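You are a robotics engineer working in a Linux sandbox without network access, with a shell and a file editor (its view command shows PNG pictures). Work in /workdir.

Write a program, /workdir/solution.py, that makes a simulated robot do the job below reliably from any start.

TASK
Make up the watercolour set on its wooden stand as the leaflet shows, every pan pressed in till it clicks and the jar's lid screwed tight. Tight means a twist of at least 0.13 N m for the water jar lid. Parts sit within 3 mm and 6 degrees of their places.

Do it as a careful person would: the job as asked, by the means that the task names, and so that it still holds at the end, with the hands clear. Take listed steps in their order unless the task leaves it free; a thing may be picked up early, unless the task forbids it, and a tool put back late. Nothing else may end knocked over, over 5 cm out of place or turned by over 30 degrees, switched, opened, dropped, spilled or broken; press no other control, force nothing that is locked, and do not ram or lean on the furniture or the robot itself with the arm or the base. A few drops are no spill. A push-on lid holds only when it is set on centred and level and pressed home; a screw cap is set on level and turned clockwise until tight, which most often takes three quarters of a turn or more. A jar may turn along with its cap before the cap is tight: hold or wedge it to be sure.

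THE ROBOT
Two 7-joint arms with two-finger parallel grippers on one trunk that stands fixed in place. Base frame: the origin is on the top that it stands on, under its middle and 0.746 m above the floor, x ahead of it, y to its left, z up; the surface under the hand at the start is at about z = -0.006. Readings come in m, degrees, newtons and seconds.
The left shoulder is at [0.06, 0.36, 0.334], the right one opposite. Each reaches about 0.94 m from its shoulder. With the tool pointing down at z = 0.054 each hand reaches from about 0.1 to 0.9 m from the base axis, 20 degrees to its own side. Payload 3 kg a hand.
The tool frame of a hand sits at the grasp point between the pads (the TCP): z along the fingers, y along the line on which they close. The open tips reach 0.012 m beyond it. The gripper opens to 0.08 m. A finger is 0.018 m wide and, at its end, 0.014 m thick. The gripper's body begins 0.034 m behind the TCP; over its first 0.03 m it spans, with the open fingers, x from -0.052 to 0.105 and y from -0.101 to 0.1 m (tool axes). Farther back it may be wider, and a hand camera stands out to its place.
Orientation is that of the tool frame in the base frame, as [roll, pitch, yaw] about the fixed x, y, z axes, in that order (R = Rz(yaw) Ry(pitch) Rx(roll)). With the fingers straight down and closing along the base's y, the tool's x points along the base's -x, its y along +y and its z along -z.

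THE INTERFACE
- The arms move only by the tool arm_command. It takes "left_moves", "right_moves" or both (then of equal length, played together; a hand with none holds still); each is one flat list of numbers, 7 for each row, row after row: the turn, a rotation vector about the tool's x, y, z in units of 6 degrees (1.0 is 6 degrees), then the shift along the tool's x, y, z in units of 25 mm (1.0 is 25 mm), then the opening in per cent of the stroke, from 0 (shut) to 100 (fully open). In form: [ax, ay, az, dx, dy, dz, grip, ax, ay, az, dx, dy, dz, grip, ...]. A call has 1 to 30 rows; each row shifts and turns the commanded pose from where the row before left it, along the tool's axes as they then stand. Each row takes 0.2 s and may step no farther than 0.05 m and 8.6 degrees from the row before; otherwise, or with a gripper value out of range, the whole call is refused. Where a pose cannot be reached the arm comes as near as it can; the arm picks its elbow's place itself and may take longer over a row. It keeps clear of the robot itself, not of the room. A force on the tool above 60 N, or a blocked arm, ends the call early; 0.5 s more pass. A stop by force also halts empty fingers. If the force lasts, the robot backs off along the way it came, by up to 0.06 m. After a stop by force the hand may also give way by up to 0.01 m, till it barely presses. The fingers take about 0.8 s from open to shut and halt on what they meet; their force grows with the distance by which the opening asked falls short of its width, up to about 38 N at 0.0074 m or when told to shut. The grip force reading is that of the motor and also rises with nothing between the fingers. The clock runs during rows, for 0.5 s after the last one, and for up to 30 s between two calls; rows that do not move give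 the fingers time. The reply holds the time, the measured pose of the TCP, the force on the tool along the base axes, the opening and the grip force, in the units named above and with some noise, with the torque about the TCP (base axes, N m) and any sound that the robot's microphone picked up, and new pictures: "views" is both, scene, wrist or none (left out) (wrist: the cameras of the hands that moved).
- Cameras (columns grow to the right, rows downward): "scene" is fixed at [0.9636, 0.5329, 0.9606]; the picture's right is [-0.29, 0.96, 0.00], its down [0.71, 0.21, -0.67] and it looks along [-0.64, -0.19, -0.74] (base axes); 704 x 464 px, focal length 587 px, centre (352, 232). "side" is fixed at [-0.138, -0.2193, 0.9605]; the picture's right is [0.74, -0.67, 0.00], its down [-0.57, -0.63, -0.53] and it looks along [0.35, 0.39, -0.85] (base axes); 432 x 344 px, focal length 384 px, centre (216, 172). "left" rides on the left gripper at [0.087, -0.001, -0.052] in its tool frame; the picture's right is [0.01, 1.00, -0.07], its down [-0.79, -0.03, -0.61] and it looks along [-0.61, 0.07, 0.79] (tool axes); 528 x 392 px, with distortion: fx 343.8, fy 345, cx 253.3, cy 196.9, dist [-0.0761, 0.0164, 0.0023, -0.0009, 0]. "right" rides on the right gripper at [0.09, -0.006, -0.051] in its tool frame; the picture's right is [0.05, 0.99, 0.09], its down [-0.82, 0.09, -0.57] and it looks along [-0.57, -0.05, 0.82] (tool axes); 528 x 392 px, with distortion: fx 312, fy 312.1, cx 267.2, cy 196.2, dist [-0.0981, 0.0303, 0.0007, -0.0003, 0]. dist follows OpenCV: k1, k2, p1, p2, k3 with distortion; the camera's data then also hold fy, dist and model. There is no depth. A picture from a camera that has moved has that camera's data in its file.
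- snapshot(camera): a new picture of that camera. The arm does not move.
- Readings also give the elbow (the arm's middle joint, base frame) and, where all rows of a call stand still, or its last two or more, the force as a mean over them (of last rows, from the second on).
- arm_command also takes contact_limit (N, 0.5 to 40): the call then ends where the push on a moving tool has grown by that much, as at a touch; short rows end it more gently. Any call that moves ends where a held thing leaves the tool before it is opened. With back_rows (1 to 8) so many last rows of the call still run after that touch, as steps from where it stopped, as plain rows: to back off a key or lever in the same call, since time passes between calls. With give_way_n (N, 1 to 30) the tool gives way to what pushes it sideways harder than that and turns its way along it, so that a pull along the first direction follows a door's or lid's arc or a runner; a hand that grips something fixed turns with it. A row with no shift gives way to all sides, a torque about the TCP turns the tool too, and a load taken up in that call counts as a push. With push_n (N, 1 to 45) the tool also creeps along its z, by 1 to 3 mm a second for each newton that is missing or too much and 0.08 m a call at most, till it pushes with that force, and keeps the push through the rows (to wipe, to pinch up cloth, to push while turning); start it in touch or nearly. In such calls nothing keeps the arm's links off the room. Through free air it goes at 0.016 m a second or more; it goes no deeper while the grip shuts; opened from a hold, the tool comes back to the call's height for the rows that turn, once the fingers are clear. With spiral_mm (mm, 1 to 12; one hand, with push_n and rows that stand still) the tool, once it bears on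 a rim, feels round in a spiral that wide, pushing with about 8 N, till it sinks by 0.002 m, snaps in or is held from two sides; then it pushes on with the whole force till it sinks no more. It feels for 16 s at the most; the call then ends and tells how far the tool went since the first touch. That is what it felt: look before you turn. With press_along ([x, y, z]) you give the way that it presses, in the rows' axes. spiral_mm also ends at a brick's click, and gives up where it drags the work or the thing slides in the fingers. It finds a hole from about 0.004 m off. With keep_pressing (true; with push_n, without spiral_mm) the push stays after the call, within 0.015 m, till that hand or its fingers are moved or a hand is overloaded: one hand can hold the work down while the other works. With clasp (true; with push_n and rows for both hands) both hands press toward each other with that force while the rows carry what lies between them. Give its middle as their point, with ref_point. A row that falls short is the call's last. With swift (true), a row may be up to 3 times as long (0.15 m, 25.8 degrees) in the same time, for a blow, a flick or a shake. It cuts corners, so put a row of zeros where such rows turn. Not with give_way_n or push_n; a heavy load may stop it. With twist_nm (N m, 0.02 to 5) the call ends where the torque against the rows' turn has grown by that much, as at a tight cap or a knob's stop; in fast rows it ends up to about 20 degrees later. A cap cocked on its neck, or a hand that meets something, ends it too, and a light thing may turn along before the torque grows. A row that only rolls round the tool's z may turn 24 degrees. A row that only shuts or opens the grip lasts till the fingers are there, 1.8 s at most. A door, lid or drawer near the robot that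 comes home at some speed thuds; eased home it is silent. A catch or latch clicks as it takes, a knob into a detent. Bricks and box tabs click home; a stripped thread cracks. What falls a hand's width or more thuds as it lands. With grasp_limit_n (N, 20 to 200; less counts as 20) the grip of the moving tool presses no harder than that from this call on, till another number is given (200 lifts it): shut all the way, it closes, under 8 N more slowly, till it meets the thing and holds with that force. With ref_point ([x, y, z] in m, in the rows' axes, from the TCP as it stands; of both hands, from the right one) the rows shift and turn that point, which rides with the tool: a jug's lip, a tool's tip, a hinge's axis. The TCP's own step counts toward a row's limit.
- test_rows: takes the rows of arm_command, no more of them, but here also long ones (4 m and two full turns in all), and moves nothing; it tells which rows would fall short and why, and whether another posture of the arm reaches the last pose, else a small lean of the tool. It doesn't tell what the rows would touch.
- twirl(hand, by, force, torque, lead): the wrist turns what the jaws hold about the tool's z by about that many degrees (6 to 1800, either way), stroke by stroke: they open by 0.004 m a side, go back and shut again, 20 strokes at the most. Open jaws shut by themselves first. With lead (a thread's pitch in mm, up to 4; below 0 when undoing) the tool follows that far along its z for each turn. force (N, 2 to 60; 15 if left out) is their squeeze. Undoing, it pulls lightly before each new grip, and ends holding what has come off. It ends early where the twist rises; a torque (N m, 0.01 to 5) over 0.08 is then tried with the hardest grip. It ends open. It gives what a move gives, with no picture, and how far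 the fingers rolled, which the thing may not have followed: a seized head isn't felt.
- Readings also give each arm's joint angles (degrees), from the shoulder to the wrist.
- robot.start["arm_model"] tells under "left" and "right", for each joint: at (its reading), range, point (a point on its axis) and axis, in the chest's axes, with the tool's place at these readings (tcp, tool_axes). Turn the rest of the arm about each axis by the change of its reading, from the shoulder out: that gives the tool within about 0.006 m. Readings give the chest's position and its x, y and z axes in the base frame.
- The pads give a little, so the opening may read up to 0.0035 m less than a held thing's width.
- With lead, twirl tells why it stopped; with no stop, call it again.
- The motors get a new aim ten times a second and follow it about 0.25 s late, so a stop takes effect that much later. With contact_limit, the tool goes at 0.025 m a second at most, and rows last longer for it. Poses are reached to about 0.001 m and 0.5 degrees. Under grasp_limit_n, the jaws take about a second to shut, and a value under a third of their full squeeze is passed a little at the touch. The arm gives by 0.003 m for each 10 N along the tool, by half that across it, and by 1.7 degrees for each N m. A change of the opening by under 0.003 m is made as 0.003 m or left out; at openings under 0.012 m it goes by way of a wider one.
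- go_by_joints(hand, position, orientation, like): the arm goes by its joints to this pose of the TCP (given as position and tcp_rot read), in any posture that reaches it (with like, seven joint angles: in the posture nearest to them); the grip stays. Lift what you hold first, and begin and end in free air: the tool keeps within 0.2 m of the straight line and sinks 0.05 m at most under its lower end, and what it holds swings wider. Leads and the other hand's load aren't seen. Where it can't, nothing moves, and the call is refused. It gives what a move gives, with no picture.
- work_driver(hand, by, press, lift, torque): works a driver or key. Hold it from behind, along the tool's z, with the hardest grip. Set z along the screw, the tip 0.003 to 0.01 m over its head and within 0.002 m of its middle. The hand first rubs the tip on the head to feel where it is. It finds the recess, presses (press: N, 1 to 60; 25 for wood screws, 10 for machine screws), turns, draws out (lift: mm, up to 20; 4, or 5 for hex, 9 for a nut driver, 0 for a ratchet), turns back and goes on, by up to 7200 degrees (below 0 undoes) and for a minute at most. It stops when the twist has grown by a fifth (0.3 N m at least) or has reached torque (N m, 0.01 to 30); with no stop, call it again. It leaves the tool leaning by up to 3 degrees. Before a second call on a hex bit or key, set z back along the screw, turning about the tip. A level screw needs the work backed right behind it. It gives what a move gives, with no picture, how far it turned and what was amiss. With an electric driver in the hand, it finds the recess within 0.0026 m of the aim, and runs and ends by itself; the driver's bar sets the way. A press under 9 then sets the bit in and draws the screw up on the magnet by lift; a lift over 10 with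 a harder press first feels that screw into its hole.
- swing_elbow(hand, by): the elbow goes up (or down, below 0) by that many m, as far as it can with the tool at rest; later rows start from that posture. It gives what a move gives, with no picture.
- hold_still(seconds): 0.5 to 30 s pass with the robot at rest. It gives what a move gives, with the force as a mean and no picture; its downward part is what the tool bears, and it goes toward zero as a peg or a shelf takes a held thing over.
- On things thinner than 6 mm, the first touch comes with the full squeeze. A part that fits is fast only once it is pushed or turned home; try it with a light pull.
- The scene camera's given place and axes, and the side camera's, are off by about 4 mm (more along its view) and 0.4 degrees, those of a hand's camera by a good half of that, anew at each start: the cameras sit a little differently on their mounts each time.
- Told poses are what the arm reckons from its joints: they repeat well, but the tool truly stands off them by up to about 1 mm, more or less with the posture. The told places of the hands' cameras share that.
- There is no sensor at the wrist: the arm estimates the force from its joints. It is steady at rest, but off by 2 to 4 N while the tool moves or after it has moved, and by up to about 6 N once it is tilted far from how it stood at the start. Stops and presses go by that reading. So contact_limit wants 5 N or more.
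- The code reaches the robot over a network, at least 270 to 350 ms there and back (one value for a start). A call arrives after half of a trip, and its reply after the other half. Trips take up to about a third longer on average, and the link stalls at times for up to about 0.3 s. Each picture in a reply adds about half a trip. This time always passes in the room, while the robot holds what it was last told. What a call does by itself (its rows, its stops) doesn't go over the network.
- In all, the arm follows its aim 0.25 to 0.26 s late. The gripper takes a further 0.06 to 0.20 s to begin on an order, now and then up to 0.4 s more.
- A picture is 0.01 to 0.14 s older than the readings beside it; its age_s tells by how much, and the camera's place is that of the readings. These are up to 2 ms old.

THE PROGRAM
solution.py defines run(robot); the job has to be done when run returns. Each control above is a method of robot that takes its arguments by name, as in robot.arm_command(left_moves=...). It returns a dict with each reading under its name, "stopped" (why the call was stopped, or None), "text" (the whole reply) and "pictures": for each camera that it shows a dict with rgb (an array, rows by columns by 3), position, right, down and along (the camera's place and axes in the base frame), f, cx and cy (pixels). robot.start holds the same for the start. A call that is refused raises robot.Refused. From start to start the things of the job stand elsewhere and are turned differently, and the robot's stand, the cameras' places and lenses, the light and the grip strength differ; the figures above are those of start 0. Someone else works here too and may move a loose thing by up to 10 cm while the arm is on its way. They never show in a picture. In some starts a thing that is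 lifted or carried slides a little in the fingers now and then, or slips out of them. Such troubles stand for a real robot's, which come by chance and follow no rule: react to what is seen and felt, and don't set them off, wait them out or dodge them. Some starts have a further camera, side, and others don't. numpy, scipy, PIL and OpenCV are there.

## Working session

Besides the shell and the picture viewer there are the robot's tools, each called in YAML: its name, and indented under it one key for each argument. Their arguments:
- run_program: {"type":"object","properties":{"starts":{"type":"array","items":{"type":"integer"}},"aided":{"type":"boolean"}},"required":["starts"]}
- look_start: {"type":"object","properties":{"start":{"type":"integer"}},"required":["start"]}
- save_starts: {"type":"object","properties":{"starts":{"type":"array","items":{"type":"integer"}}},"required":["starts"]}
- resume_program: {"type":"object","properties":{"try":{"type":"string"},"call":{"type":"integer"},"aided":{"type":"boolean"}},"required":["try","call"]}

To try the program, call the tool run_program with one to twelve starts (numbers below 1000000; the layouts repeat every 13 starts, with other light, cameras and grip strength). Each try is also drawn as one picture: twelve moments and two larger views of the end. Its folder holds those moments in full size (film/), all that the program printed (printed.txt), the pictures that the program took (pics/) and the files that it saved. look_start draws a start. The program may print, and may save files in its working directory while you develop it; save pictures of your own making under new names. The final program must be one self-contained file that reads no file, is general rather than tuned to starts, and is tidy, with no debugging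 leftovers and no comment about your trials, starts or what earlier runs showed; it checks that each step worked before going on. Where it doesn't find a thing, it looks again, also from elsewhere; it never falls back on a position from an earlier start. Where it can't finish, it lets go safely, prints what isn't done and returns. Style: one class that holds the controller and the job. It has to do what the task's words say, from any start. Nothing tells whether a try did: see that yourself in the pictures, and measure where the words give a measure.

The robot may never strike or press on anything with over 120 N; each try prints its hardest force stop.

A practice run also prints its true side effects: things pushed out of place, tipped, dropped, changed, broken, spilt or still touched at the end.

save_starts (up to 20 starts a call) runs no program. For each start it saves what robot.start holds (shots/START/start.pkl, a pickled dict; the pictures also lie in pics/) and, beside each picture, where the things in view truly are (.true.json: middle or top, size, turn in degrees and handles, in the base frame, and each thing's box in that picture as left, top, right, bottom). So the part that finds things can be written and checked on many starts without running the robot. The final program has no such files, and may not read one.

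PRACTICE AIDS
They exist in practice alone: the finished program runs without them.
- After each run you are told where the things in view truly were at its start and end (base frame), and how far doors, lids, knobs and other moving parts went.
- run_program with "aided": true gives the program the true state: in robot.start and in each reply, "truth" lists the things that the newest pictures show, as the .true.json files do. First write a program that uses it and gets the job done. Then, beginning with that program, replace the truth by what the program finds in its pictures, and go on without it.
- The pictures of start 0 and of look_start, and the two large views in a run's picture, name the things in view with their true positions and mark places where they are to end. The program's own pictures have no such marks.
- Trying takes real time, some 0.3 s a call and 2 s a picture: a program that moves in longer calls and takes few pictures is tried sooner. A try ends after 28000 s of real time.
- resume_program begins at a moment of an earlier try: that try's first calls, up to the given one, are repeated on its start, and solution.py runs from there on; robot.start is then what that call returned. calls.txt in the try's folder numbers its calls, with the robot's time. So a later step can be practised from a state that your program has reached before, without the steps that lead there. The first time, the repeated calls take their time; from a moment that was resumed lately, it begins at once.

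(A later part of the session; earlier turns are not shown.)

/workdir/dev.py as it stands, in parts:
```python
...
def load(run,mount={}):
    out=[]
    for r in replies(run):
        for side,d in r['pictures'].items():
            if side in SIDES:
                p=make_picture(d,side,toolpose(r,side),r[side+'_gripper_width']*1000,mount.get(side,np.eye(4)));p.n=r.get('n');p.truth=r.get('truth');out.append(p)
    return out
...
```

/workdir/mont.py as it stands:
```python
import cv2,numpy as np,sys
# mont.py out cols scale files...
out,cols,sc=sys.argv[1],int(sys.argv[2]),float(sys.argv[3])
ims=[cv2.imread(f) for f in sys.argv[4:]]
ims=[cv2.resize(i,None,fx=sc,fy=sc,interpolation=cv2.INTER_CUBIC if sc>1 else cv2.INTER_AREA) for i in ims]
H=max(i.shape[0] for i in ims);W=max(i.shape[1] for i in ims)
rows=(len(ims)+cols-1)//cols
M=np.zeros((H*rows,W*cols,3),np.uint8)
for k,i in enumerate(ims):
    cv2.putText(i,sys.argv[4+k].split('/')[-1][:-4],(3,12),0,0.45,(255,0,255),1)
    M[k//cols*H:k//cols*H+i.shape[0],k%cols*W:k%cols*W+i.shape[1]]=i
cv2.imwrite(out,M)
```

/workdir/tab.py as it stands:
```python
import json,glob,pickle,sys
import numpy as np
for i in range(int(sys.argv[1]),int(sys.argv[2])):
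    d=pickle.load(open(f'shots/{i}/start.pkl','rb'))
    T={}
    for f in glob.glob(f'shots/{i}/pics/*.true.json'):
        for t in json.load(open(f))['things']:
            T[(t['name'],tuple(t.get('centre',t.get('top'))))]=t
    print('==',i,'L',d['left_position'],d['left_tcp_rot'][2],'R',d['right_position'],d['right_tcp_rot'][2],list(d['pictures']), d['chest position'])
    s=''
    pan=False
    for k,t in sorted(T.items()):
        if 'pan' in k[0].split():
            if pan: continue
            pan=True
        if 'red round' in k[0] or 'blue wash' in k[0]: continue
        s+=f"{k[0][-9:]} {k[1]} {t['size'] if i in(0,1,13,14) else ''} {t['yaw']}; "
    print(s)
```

```bash
cd /workdir && cat src/40* src/50* dev.py t1.py exp/logger.py exp/survey.py
```

```text
# ---------------------------------------------------------------- the set, at its nominal size

# The stand's frame lies in the middle of its top face: x toward the dishes' end, y toward the brush rests.
BOARD, BOARD_HEIGHT, WELL_DEPTH = (310, 200), 17.0, 5.0
PAN_WELLS = [[(-132 + 26.5 * i, y) for i in range(6)] for y in (-12, -68)]  # in the order of the leaflet's steps
ERASER_WELL, DISH_WELLS, JAR_WELL = (50, -40), [(116, -67), (116, -5)], (116, 63)
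NOTCHES, NOTCH_FLOOR = [(-60, 82.5), (-60, 57), (-60, 31.5)], 8.0
RESTS, REST_HALF = [(-110, 57.2, 7), (-10, 57.2, 7)], (4, 38.8, 7)
STAND_EDGES = np.vstack(
    [rectangle(shift(*well), 21.8, 32.8, 8, -1) for row in PAN_WELLS for well in row]
    + [circle(shift(*well), 24.6, 24, -1) for well in DISH_WELLS]
    + [rectangle(shift(*ERASER_WELL), 23.2, 53.2, 7, -1), rectangle(shift(*JAR_WELL), 43.1, 43.1, 7, -1),
       rectangle(np.eye(4), *BOARD, 9)])
TRAY_FLOOR, RACK_FLOOR = 7.0, 15.0

# The easel's frame lies on the table under the middle of the leaflet's lower edge.
SHEET_SIZE, SHEET = (411, 294), shift(z=6) @ turn(X, 60) @ shift(y=147)
PLAN = SHEET @ shift(123.3, -84.8) @ scaling(134 / BOARD[X])  # the stand's frame in the drawing "from above"
PLAN_EDGES = rectangle(np.eye(4), *BOARD, 15, -1)
EASEL_EDGES = np.vstack([rectangle(SHEET, *SHEET_SIZE, 15), moved(PLAN, PLAN_EDGES)])


def spots(xs, ys, z):
    return np.array([(x, y, z) for x in xs for y in ys], float)


def find_stand(pictures):
    """The stand's pose and its size against the nominal one, or None."""
    guesses = []
    for picture in pictures:
        eye = picture.eye
        plane = shift(*(eye[:3, 3] + eye[:3, Z] * (BOARD_HEIGHT - 5 - eye[Z, 3]) / eye[Z, Z]))
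        for size in (0.95, 1.0, 1.05, 1.1):
            outline = moved(scaling(size), STAND_EDGES[1::4])
            guesses += [(score, pose, size, picture)
                        for score, pose in scan(picture, outline, plane, (330, 330), 4, range(0, 360, 3), 1)]
    for _, pose, size, picture in sorted(guesses, key=lambda guess: -guess[0])[:6]:
        for shown, spread, reaches in (([picture], [6, 6, 0.1, 0, 0, 2, 0.03], (6, 4, 2)),
                                       (pictures, [6, 6, 8, 0, 0, 2, 0.03], (5, 4, 3))):
            fit = fit_edges(shown, lambda v, p: moved(inv(p.eye) @ pose @ to_pose(v) @ scaling(size + v[6]), STAND_EDGES),
                            spread, reaches)
            pose, size = pose @ to_pose(fit.values), size + fit.values[6]
            if len(shown) == 1 and fit.quality < 0.65:
                break
        else:
            return pose, size
    return None


def find_easel(pictures, stand, table):
    """The easel's pose (with its size), looked for behind the stand by the leaflet's white margin, or None."""
    margin, beyond = (rectangle(SHEET, SHEET_SIZE[X] + more, SHEET_SIZE[Y] + more, 45)[:, POINT] for more in (-16, 20))
    beyond = np.vstack([beyond[beyond[:, Z] < 200], apply(PLAN, spots((-145, 30, 80), (-40, 15), 0))])
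    behind = shift(z=table - stand[Z, 3]) @ stand
    guesses = np.concatenate([behind @ shift(x, y) @ turn(Z, np.arange(-30, 31, 3))
                              for x in range(-200, 201, 10) for y in range(110, 400, 10)])
    scores = 0
    for points, sign in ((margin, 1), (beyond, -1)):
        total, count = 0, 3
        for picture in pictures:
            whiteness = np.clip(picture.rgb.min(2) / 200, 0, 1) - np.float32(0.7)
            pixels = project(picture, apply(guesses, points))
            total, count = total + lookup(whiteness * picture.free, pixels).sum(1), count + is_free(picture, pixels).sum(1)
        scores = scores + sign * total / count
    fits = []
    for pose in guesses[np.argsort(-scores)[:8]]:
        fit = fit_edges(pictures, lambda v, p: moved(inv(p.eye) @ pose @ to_pose(v) @ scaling(1 + v[6]), EASEL_EDGES),
                        [10, 10, 1, 0.3, 0, 3, 0.03], (12, 8, 5, 3, 2))
        fits.append((fit.quality, pose @ to_pose(fit.values) @ scaling(1 + fit.values[6])))
    quality, pose = max(fits, key=lambda fit: fit[0])
    return pose if quality > 0.4 else None


class WatercolourJob:
    """Drives both arms, keeps track of the things on the table and does the job."""

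    def __init__(self, robot):
        self.robot = robot
        self.state = dict(robot.start)
        self.aim = {side: self.tool(side) for side in SIDES}  # the commanded poses, which rows start from
        self.opening = {side: STROKE for side in SIDES}
        self.mount = {side: np.eye(4) for side in SIDES}  # corrections to the hand cameras' told places
        self.easel = None
        self.held = None

    # ------------------------------------------------------------ controller

    def call(self, control, **arguments):
        reply = getattr(self.robot, control)(**arguments)
        self.state.update(reply)
        return reply

    def tool(self, side):
        pose = shift(*np.multiply(self.state[side + '_position'], 1000))
        pose[:3, :3] = Rotation.from_euler('xyz', self.state[side + '_tcp_rot'], degrees=True).as_matrix()
        return pose

    def joints(self, side):
        return np.array(self.state[side + '_joint angles'], float)

    def rows(self, side, goals, pace):
        """Rows that lead in straight lines through the goals, pace millimetres each at the most."""
        rows, here = [], self.aim[side]
        for goal in goals:
            start, way = here, to_vector(inv(here) @ goal)
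            count = int(max(norm(way[:3]) / pace, norm(way[3:]) / 6)) + 1
            for i in range(1, count + 1):
                step = to_vector(inv(here) @ start @ to_pose(way * i / count))
                rows += [*step[3:] / 6, *step[:3] / 25, 100 * self.opening[side] / STROKE]
                here = here @ to_pose(step)
        return [float(number) for number in rows]

    def glide(self, side, *goals, pace=25.0, **options):
        """Moves the tool in straight lines through the goals; with none, it stands still for a row."""
        goals = goals or [self.aim[side]]
        rows = self.rows(side, goals, pace)
        for first in range(0, len(rows), 7 * 30):
            reply = self.call('arm_command', **{side + '_moves': rows[first:first + 7 * 30]}, **options)
            if reply['stopped']:
                break
        self.aim[side] = self.tool(side) if reply['stopped'] else goals[-1]
        return reply

    def tall_things(self, side):
        other = OTHER[side]
        balls = arm_balls(other, link_frames(other, self.joints(other)))
        return MAST + FEET[other] + [solid(shift(*ball), pad=radius) for ball, radius in zip(balls, ARM_RADII)]

    def low_things(self):
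        return [solid(np.eye(4), (3000, 3000, 310))]

    def arm_gap(self, side, frames, tall, low):
        """The least gap between the arm in each posture and the robot or the room."""
        balls = arm_balls(side, frames)
        links = slice(UPPER_BALLS.stop, TOOL_BALLS.start)
        return np.min([clearance(balls, ARM_RADII, tall), self_clearance(balls),
                       clearance(balls[..., WRIST_BALLS, :], ARM_RADII[WRIST_BALLS], FEET[side]),
                       clearance(balls[..., links, :], ARM_RADII[links], low)], 0)

    def best_postures(self, side, tracks):
        """For tracks of tool poses (n, k, 4, 4): the cost of each and the posture to begin it in."""
        options = postures(side, tracks)
        costs = strain(options).max(1) + np.nan_to_num(np.abs(options[:, 0] - self.joints(side)).max(-1)) / 400
        costs[costs > np.sort(costs, 1)[:, 23:24]] = np.inf
        track, option = np.nonzero(np.isfinite(costs))
        if len(track):
            frames = link_frames(side, options[track, :, option])
            gaps = self.arm_gap(side, frames, self.tall_things(side), self.low_things())
            costs[track, option] += crowding(gaps.min(1), 8, 45)
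        return costs.min(1), options[np.arange(len(costs)), 0, costs.argmin(1)]

    def way_is_clear(self, side, start, end, tall, low):
        """Whether turning all joints evenly from one posture to the other keeps clear of everything."""
        share = np.linspace(0, 1, int(np.abs(end - start).max() / 3) + 3)[:, None]
        frames = link_frames(side, start + share * (end - start))
        path = frames[-1][:, :3, 3]
        if (norm(path - path[0] - share * (path[-1] - path[0]), axis=1).max() > 180
                or path[:, Z].min() < min(path[0, Z], path[-1, Z]) - 35):
            return False
        points = gripper_points(self.opening[side])
        for gaps, wanted in ((clearance(apply(frames[-1], points), 0, low + tall), 22),
                             (self.arm_gap(side, frames, tall, low), 28)):
            if gaps.min() < min(wanted, gaps[0] - 2, gaps[-1] - 2):
                return False
        return True

    def route(self, side, goal, refused):
        """Postures that lead to the goal by clear joint moves, leaving out the refused moves."""
        start, tall, low = self.joints(side), self.tall_things(side), self.low_things()
        nodes = [start, goal]
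        for share in (0, 0.5, 1):
            near = start + share * (goal - start)
            pose = link_frames(side, near)[-1]
            for options in postures(side, [shift(z=lift) @ pose for lift in (50, 120, 220, 330)]):
                costs = strain(options) + np.nan_to_num(np.abs(options - near).max(-1)) / 30
                if np.isfinite(costs.min()):
                    nodes.append(options[costs.argmin()])
        nodes += [(swing, lean, 0, bend, 0, 180 - lean - bend, roll) for swing in (-80, -40, 0, 35, 70)
                  for lean, bend in ((-25, 125), (5, 100)) for roll in (-160, -50, 60)]
        nodes = np.array(nodes, float)
        lengths = np.abs(nodes[:, None] - nodes).max(-1) + 60
        for end in refused:
            lengths[0, np.abs(nodes - end).max(-1) < 3] = 0
        clear = set()
        while True:
            before = dijkstra(lengths, indices=0, return_predecessors=True)[1]
            if before[1] < 0:
                return []
            chain = [1]
            while chain[0] != 0:
                chain.insert(0, before[chain[0]])
            for a, b in zip(chain, chain[1:]):
                if (a, b) not in clear and not self.way_is_clear(side, nodes[a], nodes[b], tall, low):
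                    lengths[a, b] = lengths[b, a] = 0
                    break
                clear.add((a, b))
            else:
                return list(nodes[chain[1:]])

    def travel(self, side, goal):
        """Takes the arm to a posture through free air and tells whether it got there."""
        refused = []
        for _ in range(8):
            stops = self.route(side, goal, refused)
            if not stops:
                return False
            for stop in stops:
                pose = link_frames(side, stop)[-1]
                angles = Rotation.from_matrix(pose[:3, :3]).as_euler('xyz', degrees=True)
                try:
                    reply = self.call('go_by_joints', hand=side, position=(pose[:3, 3] / 1000).tolist(),
                                      orientation=angles.tolist(), like=stop.tolist())
                except self.robot.Refused:
                    refused.append(stop)
                    break
                self.aim[side] = self.tool(side) if reply['stopped'] else pose
                if reply['stopped']:
                    return False
            else:
                return True
        return False

import glob,pickle,json
exec(''.join(open(f).read() for f in sorted(glob.glob('/workdir/src/[1-4]*.py'))))
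def replies(run):
    out=[]
    with open(f'/workdir/runs/{run}/shots.pkl','rb') as f:
        while True:
            try: r=pickle.load(f)
            except EOFError: return out
            out+=r if isinstance(r,list) else [r]
def toolpose(r,side):
    P=shift(*np.multiply(r[side+'_position'],1000));P[:3,:3]=Rotation.from_euler('xyz',r[side+'_tcp_rot'],degrees=True).as_matrix();return P
def load(run,mount={}):
    out=[]
    for r in replies(run):
        for side,d in r['pictures'].items():
            if side in SIDES:
                p=make_picture(d,side,toolpose(r,side),r[side+'_gripper_width']*1000,mount.get(side,np.eye(4)));p.n=r.get('n');p.truth=r.get('truth');out.append(p)
    return out
def truth(i):
    T={}
    for j in(i%13,i%13+13):
      for f in glob.glob(f'/workdir/shots/{j}/pics/*.true.json'):
        for t in json.load(open(f))['things']:
            T[(t['name'],tuple(np.round(t['centre'],2)) if 'dish' in t['name'] else 0)]=t
    return list(T.values())
def draw(p,edges,size=300,pad=12,solids=(),reach=2):
    v=match_edges(p,moved(inv(p.eye),edges),reach,solids); q=v.pixels[v.shown]
    if not len(q): return np.zeros((size,size,3),np.uint8)
    c=(q.min(0)+q.max(0))/2;k=size/((q.max(0)-q.min(0)).max()+2*pad)
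    im=cv2.warpAffine((255*(p.rgb[...,::-1]/255)**.75*(.6+.4*p.free[...,None])).astype(np.uint8),np.c_[np.eye(2)*k,size/2-k*c],(size,size),flags=2)
    for a,b,w in zip(q,v.found[v.shown],v.weights[v.shown]):
        cv2.circle(im,tuple(np.round((a-c)*k+size/2).astype(int)),1,(0,255,0) if w>.5 and norm(a-b)<1 else (0,0,255),-1)
    return im
def sheet(ims,cols,out='/workdir/v/a.png'):
    H=max(i.shape[0] for i in ims);W=max(i.shape[1] for i in ims)
    M=np.zeros((H*-(-len(ims)//cols),W*cols,3),np.uint8)
    for k,i in enumerate(ims): M[k//cols*H:k//cols*H+i.shape[0],k%cols*W:k%cols*W+i.shape[1]]=i
    cv2.imwrite(out,M)
np.set_printoptions(precision=2,suppress=True,linewidth=200)
from dev import *
import time
ims=[]
for i in(0,2,5,8):
    P=load(f'006_start{i}');t=time.time();S,s=find_stand(P);t1=time.time()
    T=[t for t in truth(i) if 'stand' in t['name']][0]
    print(i,S[:3,3],heading_of(S),s,'| true',T['centre'],T['yaw'],T['size'][0]/.31,T['foot_top_z'][0]*1000+17*s,t1-t)
    f=fit_edges(P,lambda v,p:moved(inv(p.told@to_pose(v[7:13] if p.side=='left' else v[13:]))@S@to_pose(v)@scaling(s+v[6]),STAND_EDGES),[5,5,5,0,0,2,.02]+[2,2,2.5,.2,.2,.2]*2,(4,3,2));print(f.values,f.quality)
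    S=S@to_pose(f.values);s+=f.values[6]
    for p in P:p.eye=p.told@to_pose(f.values[7:13] if p.side=='left' else f.values[13:])
    t=time.time();E=find_easel(P,S,S[2,3]-17*s);print('easel',(inv(S)@E)[:3,3],heading_of(inv(S)@E),norm(E[:3,0]),s,time.time()-t)
    p=max(P,key=lambda p:in_view(p,moved(inv(p.eye)@E,EASEL_EDGES)).shown.sum());ims.append(draw(p,moved(E,EASEL_EDGES),380))
sheet(ims,4)

import pickle, time, traceback
_LOG = open('log.txt', 'w')
_T0 = time.time()
_SHOTS = []
def log(*a):
    _LOG.write(' '.join(np.array2string(np.asarray(x), precision=2, suppress_small=True, max_line_width=300) if isinstance(x, (np.ndarray, np.floating, float)) else str(x) for x in a) + '\n'); _LOG.flush()
class Spy:
    def __init__(s, robot):
        s.r = robot; s.start = robot.start; s.Refused = robot.Refused; s.n = 0; s.truth = robot.start.get('truth')
    def __getattr__(s, name):
        def f(**k):
            s.n += 1
            side = k.get('hand') or ('left' if 'left_moves' in k else 'right')
            o = {a: (np.round(b, 3).tolist() if isinstance(b, (list, float)) else b) for a, b in k.items() if not a.endswith('_moves') and a not in ('hand', 'orientation', 'like', 'position')}
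            try:
                r = getattr(s.r, name)(**k)
            except s.r.Refused as e:
                log(f'  #{s.n} REFUSED', name, side, np.round(k.get('position', 0), 3), np.round(k.get('like', 0)), e); raise
            x = {a: b for a, b in r.items() if not a.startswith(('left_', 'right_', 'chest', 'stopped in')) and a not in ('text', 'pictures', 'clock', 'truth', 'stops so far') and b is not None and 'allow' not in a}
            if 'clock' in r:
                q = np.array(r[side + '_joint angles'])
                log(f"  #{s.n} {r['clock']:.0f}s/{time.time()-_T0:.0f}", name[:5], side[0], np.array(r[side + '_position']) * 1000, np.round(r[side + '_tcp_rot']), 'F', np.round(r[side + '_contact_force']), 'w', round(r[side + '_gripper_width'] * 1000, 1),
                    *(['q', q.round(), 'dq', round(np.abs(q - k['like']).max())] if 'like' in k else []), o or '', x or '')
            else: log(f'  #{s.n}', name, o, x)
            if r.get('pictures'):
                s.truth = r.get('truth')
                with open('shots.pkl', 'ab') as fh: pickle.dump(dict(r, n=s.n), fh)
            return r
        return f

def run(robot):
    j = WatercolourJob(Spy(robot))
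    for side in SIDES:
        j.glide(side, shift(z=400 - j.aim[side][Z, 3]) @ j.aim[side], pace=40)
    log(j.travel('right', PARKED))
    for side, sign in SIDES.items():
        for x, y, heading, lean in ((280, 430, 0, 25), (400, 200, 0, 5), (230, 70, -40, 20)):
            lens = tool_pose((x, y * sign, 0), heading * sign, lean) @ turn(Y, -32)
            pose = lens @ shift(z=460 / lens[Z, Z]) @ inv(LENS)
            t = time.time()
            cost, q = j.best_postures(side, pose[None, None])
            log('view', side, pose[:3, 3], cost, q, time.time() - t)
            if np.isfinite(cost[0]) and j.travel(side, q[0]): j.glide(side, views='wrist')
        if side == 'left': j.travel(side, PARKED)
```

View /workdir/start0/pics/000_scene.png

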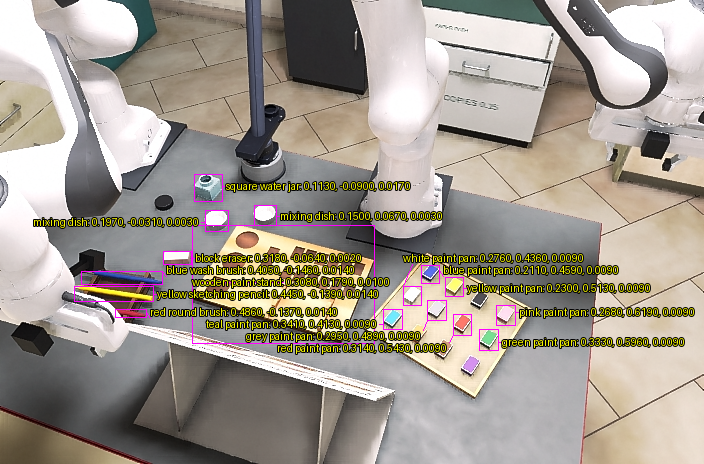

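```bash
cd /workdir && python tab.py 0 13; ls runs/003_start1/pics runs/004_start1/pics runs/005_start1/pics runs/006_start0/pics; cat runs/006_start0/log.txt
```

```text
== 0 L [0.068, 0.7798, 0.2779] -180.0 R [0.6622, 0.015, 0.2479] -180.0 ['scene', 'right', 'left', 'side'] [-0.0002, -0.0001, 0.334]
ck eraser (0.318, -0.064, 0.002) [0.022, 0.053, 0.016] 20.0; paint pan (0.211, 0.459, 0.009) [0.021, 0.032, 0.015] -110.0; xing dish (0.15, 0.067, 0.003) [0.049, 0.049, 0.018] 21.0; xing dish (0.197, -0.031, 0.003) [0.049, 0.049, 0.018] 23.0; water jar (0.113, -0.09, 0.017) [0.043, 0.043, 0.046] -96.0; int stand (0.308, 0.179, 0.01) [0.315, 0.203, 0.031] -92.0; ng pencil (0.445, -0.139, 0.014) [0.175, 0.009, 0.009] -83.0; 
== 1 L [0.5549, 0.0729, 0.2779] -180.0 R [0.4104, -0.3572, 0.3325] -180.0 ['scene', 'right', 'left', 'side'] [-0.0, 0.0001, 0.3339]
ck eraser (0.327, -0.389, 0.001) [0.023, 0.054, 0.017] -22.0; paint pan (0.238, 0.082, 0.008) [0.022, 0.033, 0.016] -63.0; xing dish (0.204, -0.336, 0.002) [0.05, 0.05, 0.019] 5.0; xing dish (0.225, -0.42, 0.002) [0.05, 0.05, 0.019] -12.0; water jar (0.269, -0.572, 0.016) [0.044, 0.044, 0.047] -54.0; int stand (0.342, -0.155, 0.009) [0.322, 0.208, 0.032] -87.0; ng pencil (0.469, -0.478, 0.013) [0.179, 0.009, 0.009] -88.0; 
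== 2 L [0.5565, 0.0617, 0.2655] -180.0 R [0.4625, -0.4966, 0.3336] -179.9 ['scene', 'right', 'left', 'side'] [0.0, -0.0, 0.3341]
ck eraser (0.344, -0.386, 0.008)  12.0; paint pan (0.16, 0.063, 0.014)  -91.0; xing dish (0.186, -0.388, 0.009)  3.0; xing dish (0.228, -0.464, 0.009)  6.0; water jar (0.218, -0.552, 0.023)  -60.0; int stand (0.282, -0.175, 0.016)  -87.0; ng pencil (0.477, -0.462, 0.02)  -61.0; 
== 3 L [0.5328, 0.0556, 0.3402] 180.0 R [0.4826, -0.4149, 0.3136] 179.9 ['scene', 'right', 'left', 'side'] [-0.0, -0.0001, 0.3339]
ck eraser (0.292, -0.392, 0.006)  24.0; paint pan (0.212, 0.078, 0.012)  -76.0; xing dish (0.203, -0.392, 0.007)  9.0; xing dish (0.211, -0.472, 0.007)  2.0; water jar (0.136, -0.505, 0.021)  -90.0; int stand (0.35, -0.157, 0.014)  -88.0; ng pencil (0.417, -0.475, 0.018)  -85.0; 
== 4 L [0.4316, 0.5149, 0.3452] 180.0 R [0.4844, 0.0066, 0.2422] -179.8 ['scene', 'right', 'left', 'side'] [-0.0, 0.0001, 0.3339]
ck eraser (0.291, -0.146, 0.009)  -32.0; paint pan (0.261, 0.342, 0.015)  -85.0; xing dish (0.111, -0.084, 0.01)  -12.0; xing dish (0.184, -0.178, 0.01)  -31.0; water jar (0.101, -0.161, 0.024)  -84.0; int stand (0.319, 0.111, 0.017)  -89.0; ng pencil (0.477, -0.202, 0.021)  -118.0; 
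== 5 L [0.485, 0.0184, 0.3153] 180.0 R [0.4205, -0.3708, 0.2903] 180.0 ['scene', 'right', 'left', 'side'] [0.0001, -0.0001, 0.3341]
ck eraser (0.297, -0.431, -0.001)  -18.0; paint pan (0.236, 0.092, 0.006)  -64.0; xing dish (0.16, -0.463, 0.0)  -9.0; xing dish (0.235, -0.384, 0.0)  -1.0; water jar (0.232, -0.573, 0.014)  -68.0; int stand (0.243, -0.157, 0.007)  -92.0; ng pencil (0.534, -0.393, 0.011)  -80.0; 
== 6 L [0.0689, 0.7798, 0.3211] -180.0 R [0.6018, 0.0232, 0.2917] -180.0 ['scene', 'right', 'left', 'side'] [0.0001, -0.0001, 0.3339]
ck eraser (0.306, -0.056, 0.002)  25.0; paint pan (0.174, 0.423, 0.009)  -81.0; xing dish (0.1, -0.091, 0.003)  11.0; xing dish (0.181, -0.022, 0.003)  -16.0; water jar (0.182, -0.118, 0.017)  -52.0; int stand (0.265, 0.2, 0.01)  -84.0; ng pencil (0.427, -0.073, 0.014)  -92.0; 
== 7 L [0.5206, -0.036, 0.3396] -180.0 R [0.4741, -0.5, 0.3412] -180.0 ['scene', 'right', 'left', 'side'] [0.0001, 0.0001, 0.334]
ck eraser (0.285, -0.393, 0.0)  7.0; paint pan (0.21, 0.104, 0.007)  -93.0; xing dish (0.184, -0.391, 0.001)  -2.0; xing dish (0.228, -0.468, 0.001)  -2.0; water jar (0.302, -0.583, 0.015)  -101.0; int stand (0.308, -0.163, 0.008)  -97.0; ng pencil (0.419, -0.509, 0.012)  -98.0; 
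== 8 L [0.4045, 0.5362, 0.3103] -180.0 R [0.4822, 0.0513, 0.2601] -180.0 ['scene', 'right', 'left', 'side'] [-0.0001, -0.0, 0.3339]
ck eraser (0.145, -0.003, -0.001)  -53.0; paint pan (0.325, 0.501, 0.005)  -147.0; xing dish (0.016, 0.137, 0.0)  -16.0; xing dish (0.075, 0.065, 0.0)  -68.0; water jar (-0.089, 0.03, 0.013)  -162.0; int stand (0.253, 0.217, 0.006)  -135.0; ng pencil (0.181, -0.157, 0.01)  -167.0; 
== 9 L [0.6566, 0.1166, 0.2569] 180.0 R [0.6946, -0.3598, 0.2575] 180.0 ['scene', 'right', 'left', 'side'] [-0.0, -0.0, 0.3339]
ck eraser (0.263, -0.414, 0.0)  7.0; paint pan (0.206, 0.133, 0.007)  -107.0; xing dish (0.074, -0.243, 0.001)  6.0; xing dish (0.19, -0.392, 0.001)  -25.0; water jar (0.12, -0.468, 0.015)  -97.0; int stand (0.289, -0.155, 0.008)  -92.0; ng pencil (0.37, -0.465, 0.012)  -94.0; 
== 10 L [0.3407, 0.5109, 0.2371] -180.0 R [0.6335, 0.0066, 0.343] 180.0 ['scene', 'right', 'left', 'side'] [0.0, -0.0002, 0.334]
ck eraser (0.171, -0.14, 0.002)  -31.0; paint pan (0.265, 0.355, 0.009)  -94.0; xing dish (0.099, 0.024, 0.003)  12.0; xing dish (0.308, -0.175, 0.003)  -11.0; water jar (0.038, -0.223, 0.017)  -81.0; int stand (0.28, 0.138, 0.01)  -96.0; ng pencil (0.436, -0.198, 0.014)  -93.0; 
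== 11 L [0.5015, 0.2288, 0.2597] -180.0 R [0.4598, -0.1554, 0.2584] 179.7 ['scene', 'right', 'left', 'side'] [0.0, -0.0001, 0.334]
ck eraser (0.309, -0.316, 0.002)  13.0; paint pan (0.198, 0.187, 0.009)  -104.0; xing dish (0.105, -0.22, 0.004)  28.0; xing dish (0.215, -0.358, 0.004)  17.0; water jar (0.302, -0.496, 0.018)  -114.0; int stand (0.312, -0.083, 0.01)  -85.0; ng pencil (0.473, -0.394, 0.015)  -82.0; 
== 12 L [0.5321, 0.1522, 0.2659] -180.0 R [0.4927, -0.2561, 0.3326] -180.0 ['scene', 'right', 'left', 'side'] [0.0, -0.0, 0.334]
ck eraser (0.259, -0.333, 0.004)  -29.0; paint pan (0.262, 0.17, 0.01)  -74.0; xing dish (0.166, -0.287, 0.005)  -21.0; xing dish (0.179, -0.379, 0.005)  3.0; water jar (0.214, -0.496, 0.018)  -62.0; int stand (0.352, -0.086, 0.011)  -91.0; ng pencil (0.398, -0.393, 0.015)  -91.0; 
runs/003_start1/pics:
000_left.json
000_left.png
000_right.json
000_right.png
000_scene.json
000_scene.png
000_side.json
000_side.png
003_right.json
003_right.png
006_right.json
006_right.png
008_right.json
008_right.png
010_right.json
010_right.png
013_right.json
013_right.png
015_right.json
015_right.png
017_right.json
017_right.png
021_left.json
021_left.png
022_scene.json
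022_scene.png

runs/004_start1/pics:
000_left.json
000_left.png
000_right.json
000_right.png
000_scene.json
000_scene.png
000_side.json
000_side.png
005_left.json
005_left.png
007_left.json
007_left.png
010_left.json
010_left.png
012_left.json
012_left.png
015_left.json
015_left.png
018_left.json
018_left.png
020_left.json
020_left.png
023_left.json
023_left.png
026_left.json
026_left.png
030_left.json
030_left.png
034_right.json
034_right.png
036_right.json
036_right.png
039_right.json
039_right.png
042_right.json
042_right.png
044_right.json
044_right.png

runs/005_start1/pics:
000_left.json
000_left.png
000_right.json
000_right.png
000_scene.json
000_scene.png
000_side.json
000_side.png
022_left.json
022_left.png
024_left.json
024_left.png
030_left.json
030_left.png
049_left.json
049_left.png
053_left.json
053_left.png
058_left.json
058_left.png
061_left.json
061_left.png
063_left.json
063_left.png
070_left.json
070_left.png
073_left.json
073_left.png
076_left.json
076_left.png
081_left.json
081_left.png
084_left.json
084_left.png
086_left.json
086_left.png
092_left.json
092_left.png
096_left.json
096_left.png
099_left.json
099_left.png
104_left.json
104_left.png

runs/006_start0/pics:
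000_left.json
000_left.png
000_right.json
000_right.png
000_scene.json
000_scene.png
000_side.json
000_side.png
008_left.json
008_left.png
010_left.json
010_left.png
013_left.json
013_left.png
018_right.json
018_right.png
021_right.json
021_right.png
023_right.json
023_right.png
  #1 2s/1 arm_c l [ 68.3 778.9 400.3] [-180.    0. -180.] F [-1.  0. -0.] w 80.  
  #2 3s/2 arm_c r [662.   14.4 399.5] [-180.    0. -180.] F [-3.  1. -1.] w 80.  
  #3 7s/4 go_by r [ 588.4 -590.2  516.5] [-179.   -0.  163.] F [-2. -2. -0.] w 80. q [-22.   4.  -1.  86.  -1.  90.  -6.] dq 4  
  #4 10s/5 go_by r [ 133.8 -775.5  462.5] [180.   0. 145.] F [-1. -2. -2.] w 80. q [-80. -25.   0. 125.   0.  80. -45.] dq 0  
True
view left [282.2  430.   375.26] [0.18] [[-30.07 -44.45  14.08 148.41   0.72  98.58 -22.  ]] 0.
  #5 13s/7 go_by l [282.1 430.  375. ] [ 180.  -25. -180.] F [-1.  1. -1.] w 80. q [-29. -45.  14. 149.   0.  98. -22.] dq 1  
  #6 14s/8 arm_c l [282.3 430.3 375.1] [ 180.  -25. -180.] F [-1.  1. -1.] w 80. {'views': 'wrist'} 
view left [249.75 200.   400.44] [0.16] [[ 20.75 -57.6   11.84 152.92  12.23  88.69  26.  ]] 0.
  #7 17s/9 go_by l [250.2 199.7 400.4] [ 180.   -5. -180.] F [-1.  0. -2.] w 80. q [ 20. -58.  12. 153.  12.  89.  26.] dq 0  
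  #8 18s/10 arm_c l [250.3 199.9 400.3] [ 180.   -5. -180.] F [-1.  0. -2.] w 80. {'views': 'wrist'} 
view left [205.54  90.52 380.7 ] [0.09] [[ 51.11 -32.76   5.42 140.58   8.07  91.47  14.  ]] 0.
  #9 20s/11 go_by l [205.4  90.5 380.3] [180. -20. 140.] F [-1. -0.  0.] w 80. q [ 50. -33.   7. 140.   8.  92.  14.] dq 1  
  #10 21s/13 arm_c l [205.4  90.6 380.3] [-180.  -20.  140.] F [-1. -0.  0.] w 80. {'views': 'wrist'} 
  #11 24s/14 go_by l [419.3 421.3 639.7] [-175.   -9.  177.] F [-1. -1. -0.] w 80. q [ -0. -19.  -8.  91.   1. 118. -10.] dq 0  
  #12 27s/16 go_by l [133.  775.  462.7] [ 180.   -0. -145.] F [-1. -1. -2.] w 80. q [-81. -25.   0. 125.   0.  80. -45.] dq 1  
view right [ 282.2  -430.    375.26] [0.13] [[-43.17 -47.72  24.26 148.3    5.64  99.11 -30.  ]] 0.
  #13 30s/17 go_by r [ 282.3 -430.5  375.7] [-180.  -25.  180.] F [-1.  0. -2.] w 80. q [-44. -48.  25. 148.   6.  99. -31.] dq 1  
  #14 31s/18 arm_c r [ 282.3 -430.5  375.7] [-180.  -25.  180.] F [-1. -0. -2.] w 80. {'views': 'wrist'} 
view right [ 249.75 -200.    400.44] [0.19] [[ 20.75 -57.6   11.84 152.92  12.23  88.69  26.  ]] 0.
  #15 34s/20 go_by r [ 249.8 -200.6  400.5] [-180.   -5.  180.] F [-2.  1. -1.] w 80. q [ 21. -58.  12. 153.  12.  89.  26.] dq 0  
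  #16 35s/21 arm_c r [ 249.9 -200.7  400.5] [-180.   -5.  180.] F [-2.  1. -1.] w 80. {'views': 'wrist'} 
view right [205.54 -90.52 380.7 ] [0.09] [[ 51.11 -32.76   5.42 140.58   8.07  91.47  14.  ]] 0.
  #17 37s/22 go_by r [205.3 -90.9 380.5] [-180.  -20. -140.] F [-2. -0.  0.] w 80. q [ 50. -33.   6. 141.   8.  92.  14.] dq 1  
  #18 38s/23 arm_c r [205.3 -91.2 380.6] [-180.  -20. -140.] F [-2. -1.  0.] w 80. {'views': 'wrist'} 
```

```bash
cd /workdir && python mont.py v/a.png 3 1 runs/006_start0/pics/0{08,10,13}_left.png runs/006_start0/pics/0{18,21,23}_right.png && python mont.py v/b.png 3 1 runs/003_start1/pics/0{06,08,10,13,15,17}_right.png
```

```text
(no output)
```

View /workdir/v/a.png

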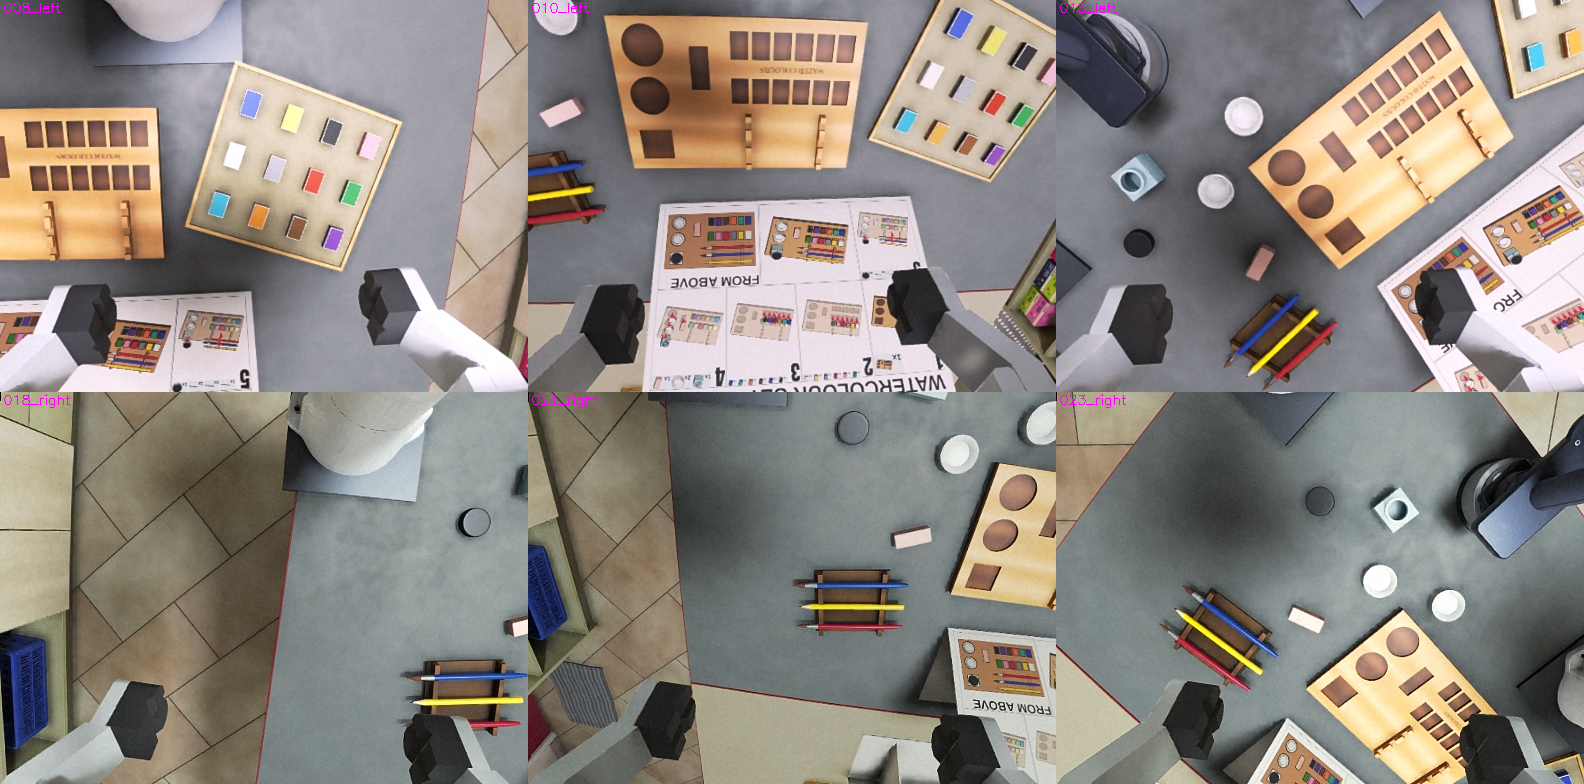

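View /workdir/v/b.png

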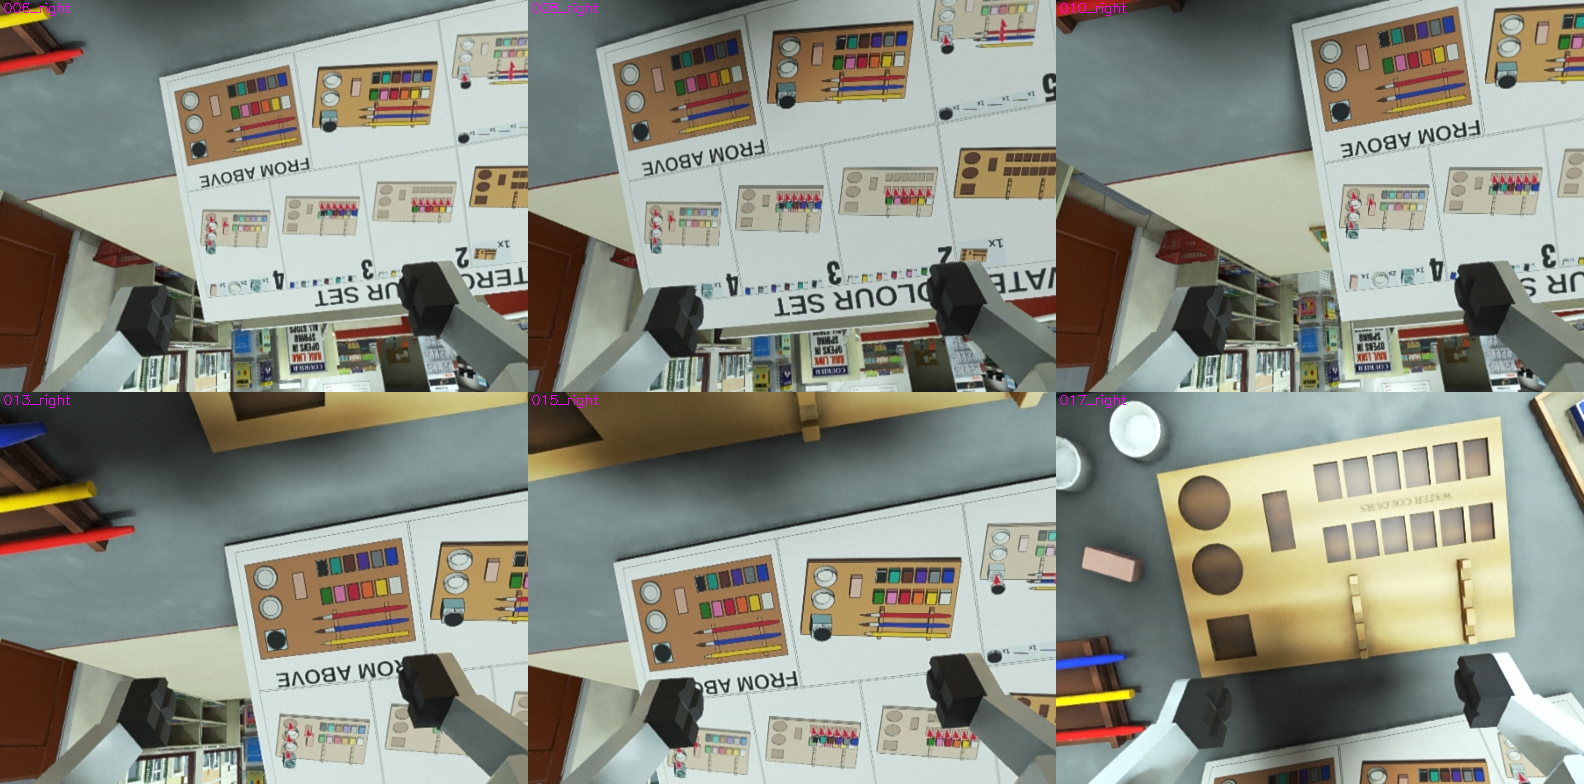

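```bash
cd /workdir && python mont.py v/a.png 3 1 runs/005_start1/pics/0{22,24,30,49,53,58}_left.png && cat m4.py && python -c "
import json;d=json.load(open('shots/1/pics/000_scene.true.json'));print(d.keys());[print(t) for t in d['things'][:16:3]]"
```

```text
from dev import *
MR=pickle.load(open('mount1.pkl','rb'))['right']
P=[]
for n in '003 006 008 010 013 015'.split():
    d=json.load(open(f'runs/003_start1/pics/{n}_right.json'));d['rgb']=cv2.imread(f'runs/003_start1/pics/{n}_right.png')[...,::-1];P.append(make_picture(d,'right',shift(z=9999),80,MR))
E=shift(562.4,-330.2,-1.6)@turn(Z,-81)@turn(X,61.8)
best=max((fit_edges(P[:3],lambda v,p:moved(inv(p.eye)@E@to_pose(v),rectangle(shift(-(w+v[6])/2,(293+v[7])/2)@np.diag([1,1,1,1.]),w+v[6],293+v[7],20.7,1)[:60]) if 0 else moved(inv(p.eye)@E@to_pose(v),rectangle(shift(-w/2,293/2),w,293,15,1)*np.r_[1+v[6]/w,1+v[7]/293,np.ones(11)]),[3,3,3,1,1,1,9,5],[8,4,2,2]).__dict__|{'w':w} for w in range(380,450,10)),key=lambda f:f['quality'])
print(best);E=E@to_pose(best['values']);W=best['w']+best['values'][6];E=E@shift(-W/2);print(E,Rotation.from_matrix(E[:3,:3]).as_euler('xyz',degrees=True))
from vis0 import grid
a=plane_view(P[0],E@shift(0,150),(220,160),.5)[0][::-1,:,::-1].astype(np.uint8).copy()
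grid(a,np.arange(-440,441)*.5,150-np.arange(-320,321)*.5,20)
f=fit_edges(P[3:],lambda v,p:moved(inv(p.eye)@E@shift(132+v[0],55+v[1]),rectangle(np.eye(4),124,80,4,-1)*np.r_[1+v[2]/124,1+v[3]/80,np.ones(11)]),[9,9,9,9],[20,10,5,2,2]);print(f)
L=E@shift(132+f.values[0],55+f.values[1])@scaling((124+f.values[2])/310)
out=[]
for p in P[3:]:
    g=fit_edges([p],lambda v,p:moved(inv(p.eye)@L@to_pose(v),rectangle(np.eye(4),310,200,10,-1)),[5,5,5,1,1,1],[4,2,2])
    out.append(plane_view(p,L@to_pose(g.values),(165,105),1/3)[0][::-1,:,::-1])
b=np.mean(out,0).astype(np.uint8).copy();grid(b,np.arange(-495,496)/3,-np.arange(-315,316)/3,10)
cv2.imwrite('v/a.png',np.hstack([a[:630,300:],b[:630]]))
dict_keys(['time_s', 'things'])
{'name': 'wooden paint stand', 'centre': [0.342, -0.155, 0.009], 'size': [0.322, 0.208, 0.032], 'yaw': -87.0, 'tilt': 0, 'foot_top_z': [-0.007, 0.025], 'box': [293, 143, 436, 264]}
{'name': 'square water jar', 'centre': [0.269, -0.572, 0.016], 'size': [0.044, 0.044, 0.047], 'yaw': -54.0, 'tilt': 0, 'foot_top_z': [-0.007, 0.039], 'box': [484, 125, 504, 148]}
{'name': 'blue wash brush', 'centre': [0.428, -0.482, 0.013], 'size': [0.191, 0.009, 0.009], 'yaw': -88.0, 'tilt': 8, 'foot_top_z': [0.008, 0.018], 'box': [409, 102, 454, 136]}
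{'name': 'yellow paint pan', 'centre': [0.215, 0.128, 0.008], 'size': [0.022, 0.033, 0.016], 'yaw': -63.0, 'tilt': 0, 'foot_top_z': [0.0, 0.016], 'box': [298, 292, 315, 307]}
{'name': 'pink paint pan', 'centre': [0.169, 0.219, 0.008], 'size': [0.022, 0.033, 0.016], 'yaw': -63.0, 'tilt': 0, 'foot_top_z': [0.0, 0.016], 'box': [277, 331, 295, 347]}
{'name': 'grey paint pan', 'centre': [0.27, 0.156, 0.008], 'size': [0.022, 0.033, 0.016], 'yaw': -63.0, 'tilt': 0, 'foot_top_z': [0.0, 0.016], 'box': [275, 281, 292, 296]}
```

View /workdir/v/a.png

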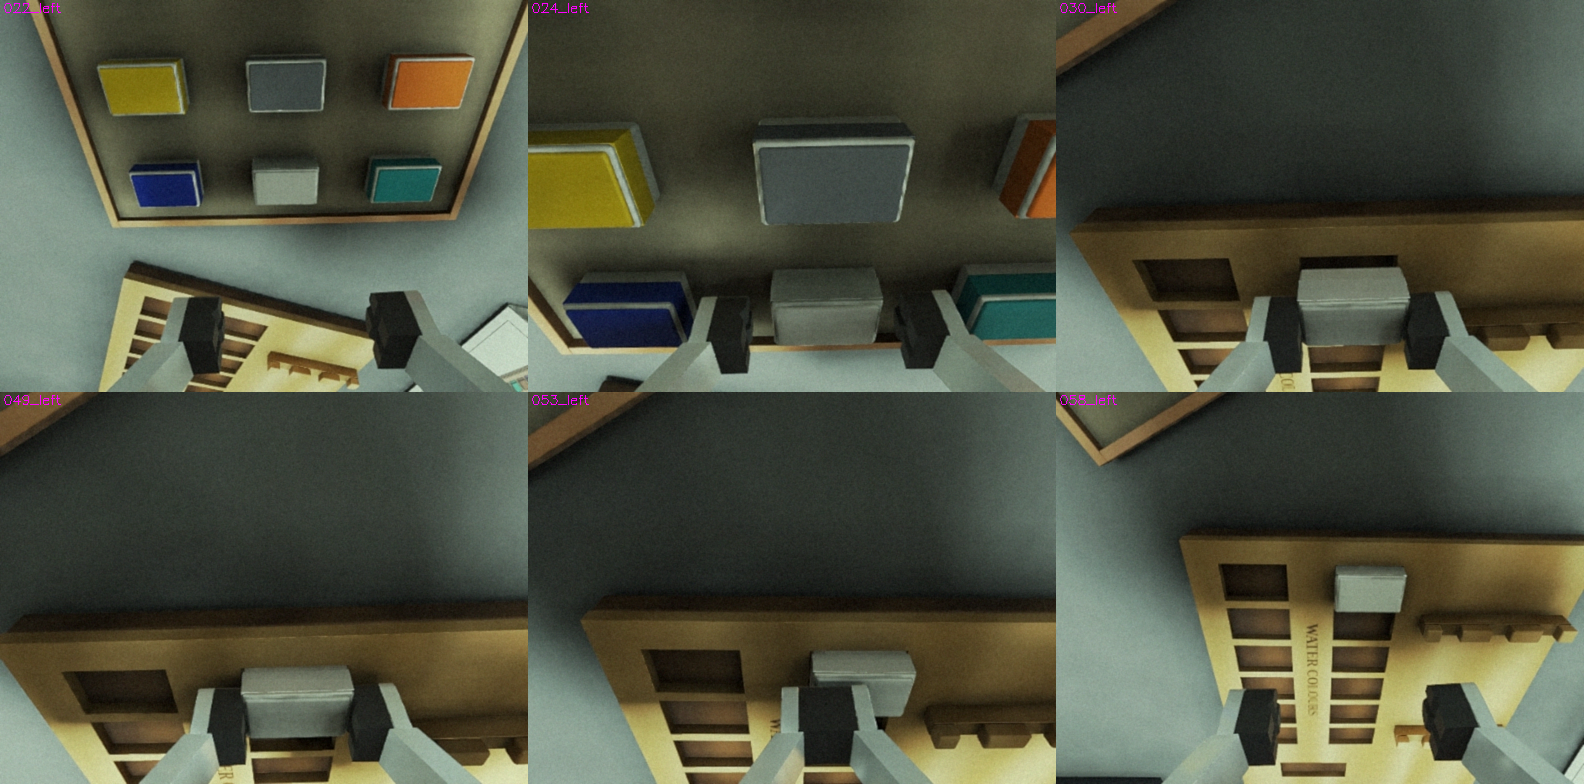

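save_starts:
  starts: [20,21,22,23,24,25,26,27,28,29,30,31,32,33,34,35,36,37,38,47]

```text
shots/20: start.pkl, pics/000_scene.true.json, pics/000_right.true.json, pics/000_left.true.json, pics/000_side.true.json
shots/21: start.pkl, pics/000_scene.true.json, pics/000_right.true.json, pics/000_left.true.json, pics/000_side.true.json
shots/22: start.pkl, pics/000_scene.true.json, pics/000_right.true.json, pics/000_left.true.json, pics/000_side.true.json
shots/23: start.pkl, pics/000_scene.true.json, pics/000_right.true.json, pics/000_left.true.json, pics/000_side.true.json
shots/24: start.pkl, pics/000_scene.true.json, pics/000_right.true.json, pics/000_left.true.json, pics/000_side.true.json
shots/25: start.pkl, pics/000_scene.true.json, pics/000_right.true.json, pics/000_left.true.json, pics/000_side.true.json
shots/26: start.pkl, pics/000_scene.true.json, pics/000_right.true.json, pics/000_left.true.json, pics/000_side.true.json
shots/27: start.pkl, pics/000_scene.true.json, pics/000_right.true.json, pics/000_left.true.json, pics/000_side.true.json
shots/28: start.pkl, pics/000_scene.true.json, pics/000_right.true.json, pics/000_left.true.json, pics/000_side.true.json
shots/29: start.pkl, pics/000_scene.true.json, pics/000_right.true.json, pics/000_left.true.json, pics/000_side.true.json
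shots/30: start.pkl, pics/000_scene.true.json, pics/000_right.true.json, pics/000_left.true.json, pics/000_side.true.json
shots/31: start.pkl, pics/000_scene.true.json, pics/000_right.true.json, pics/000_left.true.json, pics/000_side.true.json
shots/32: start.pkl, pics/000_scene.true.json, pics/000_right.true.json, pics/000_left.true.json, pics/000_side.true.json
shots/33: start.pkl, pics/000_scene.true.json, pics/000_right.true.json, pics/000_left.true.json, pics/000_side.true.json
shots/34: start.pkl, pics/000_scene.true.json, pics/000_right.true.json, pics/000_left.true.json, pics/000_side.true.json
shots/35: start.pkl, pics/000_scene.true.json, pics/000_right.true.json, pics/000_left.true.json, pics/000_side.true.json
shots/36: start.pkl, pics/000_scene.true.json, pics/000_right.true.json, pics/000_left.true.json, pics/000_side.true.json
shots/37: start.pkl, pics/000_scene.true.json, pics/000_right.true.json, pics/000_left.true.json, pics/000_side.true.json
shots/38: start.pkl, pics/000_scene.true.json, pics/000_right.true.json, pics/000_left.true.json, pics/000_side.true.json
shots/47: start.pkl, pics/000_scene.true.json, pics/000_right.true.json, pics/000_left.true.json, pics/000_side.true.json
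```

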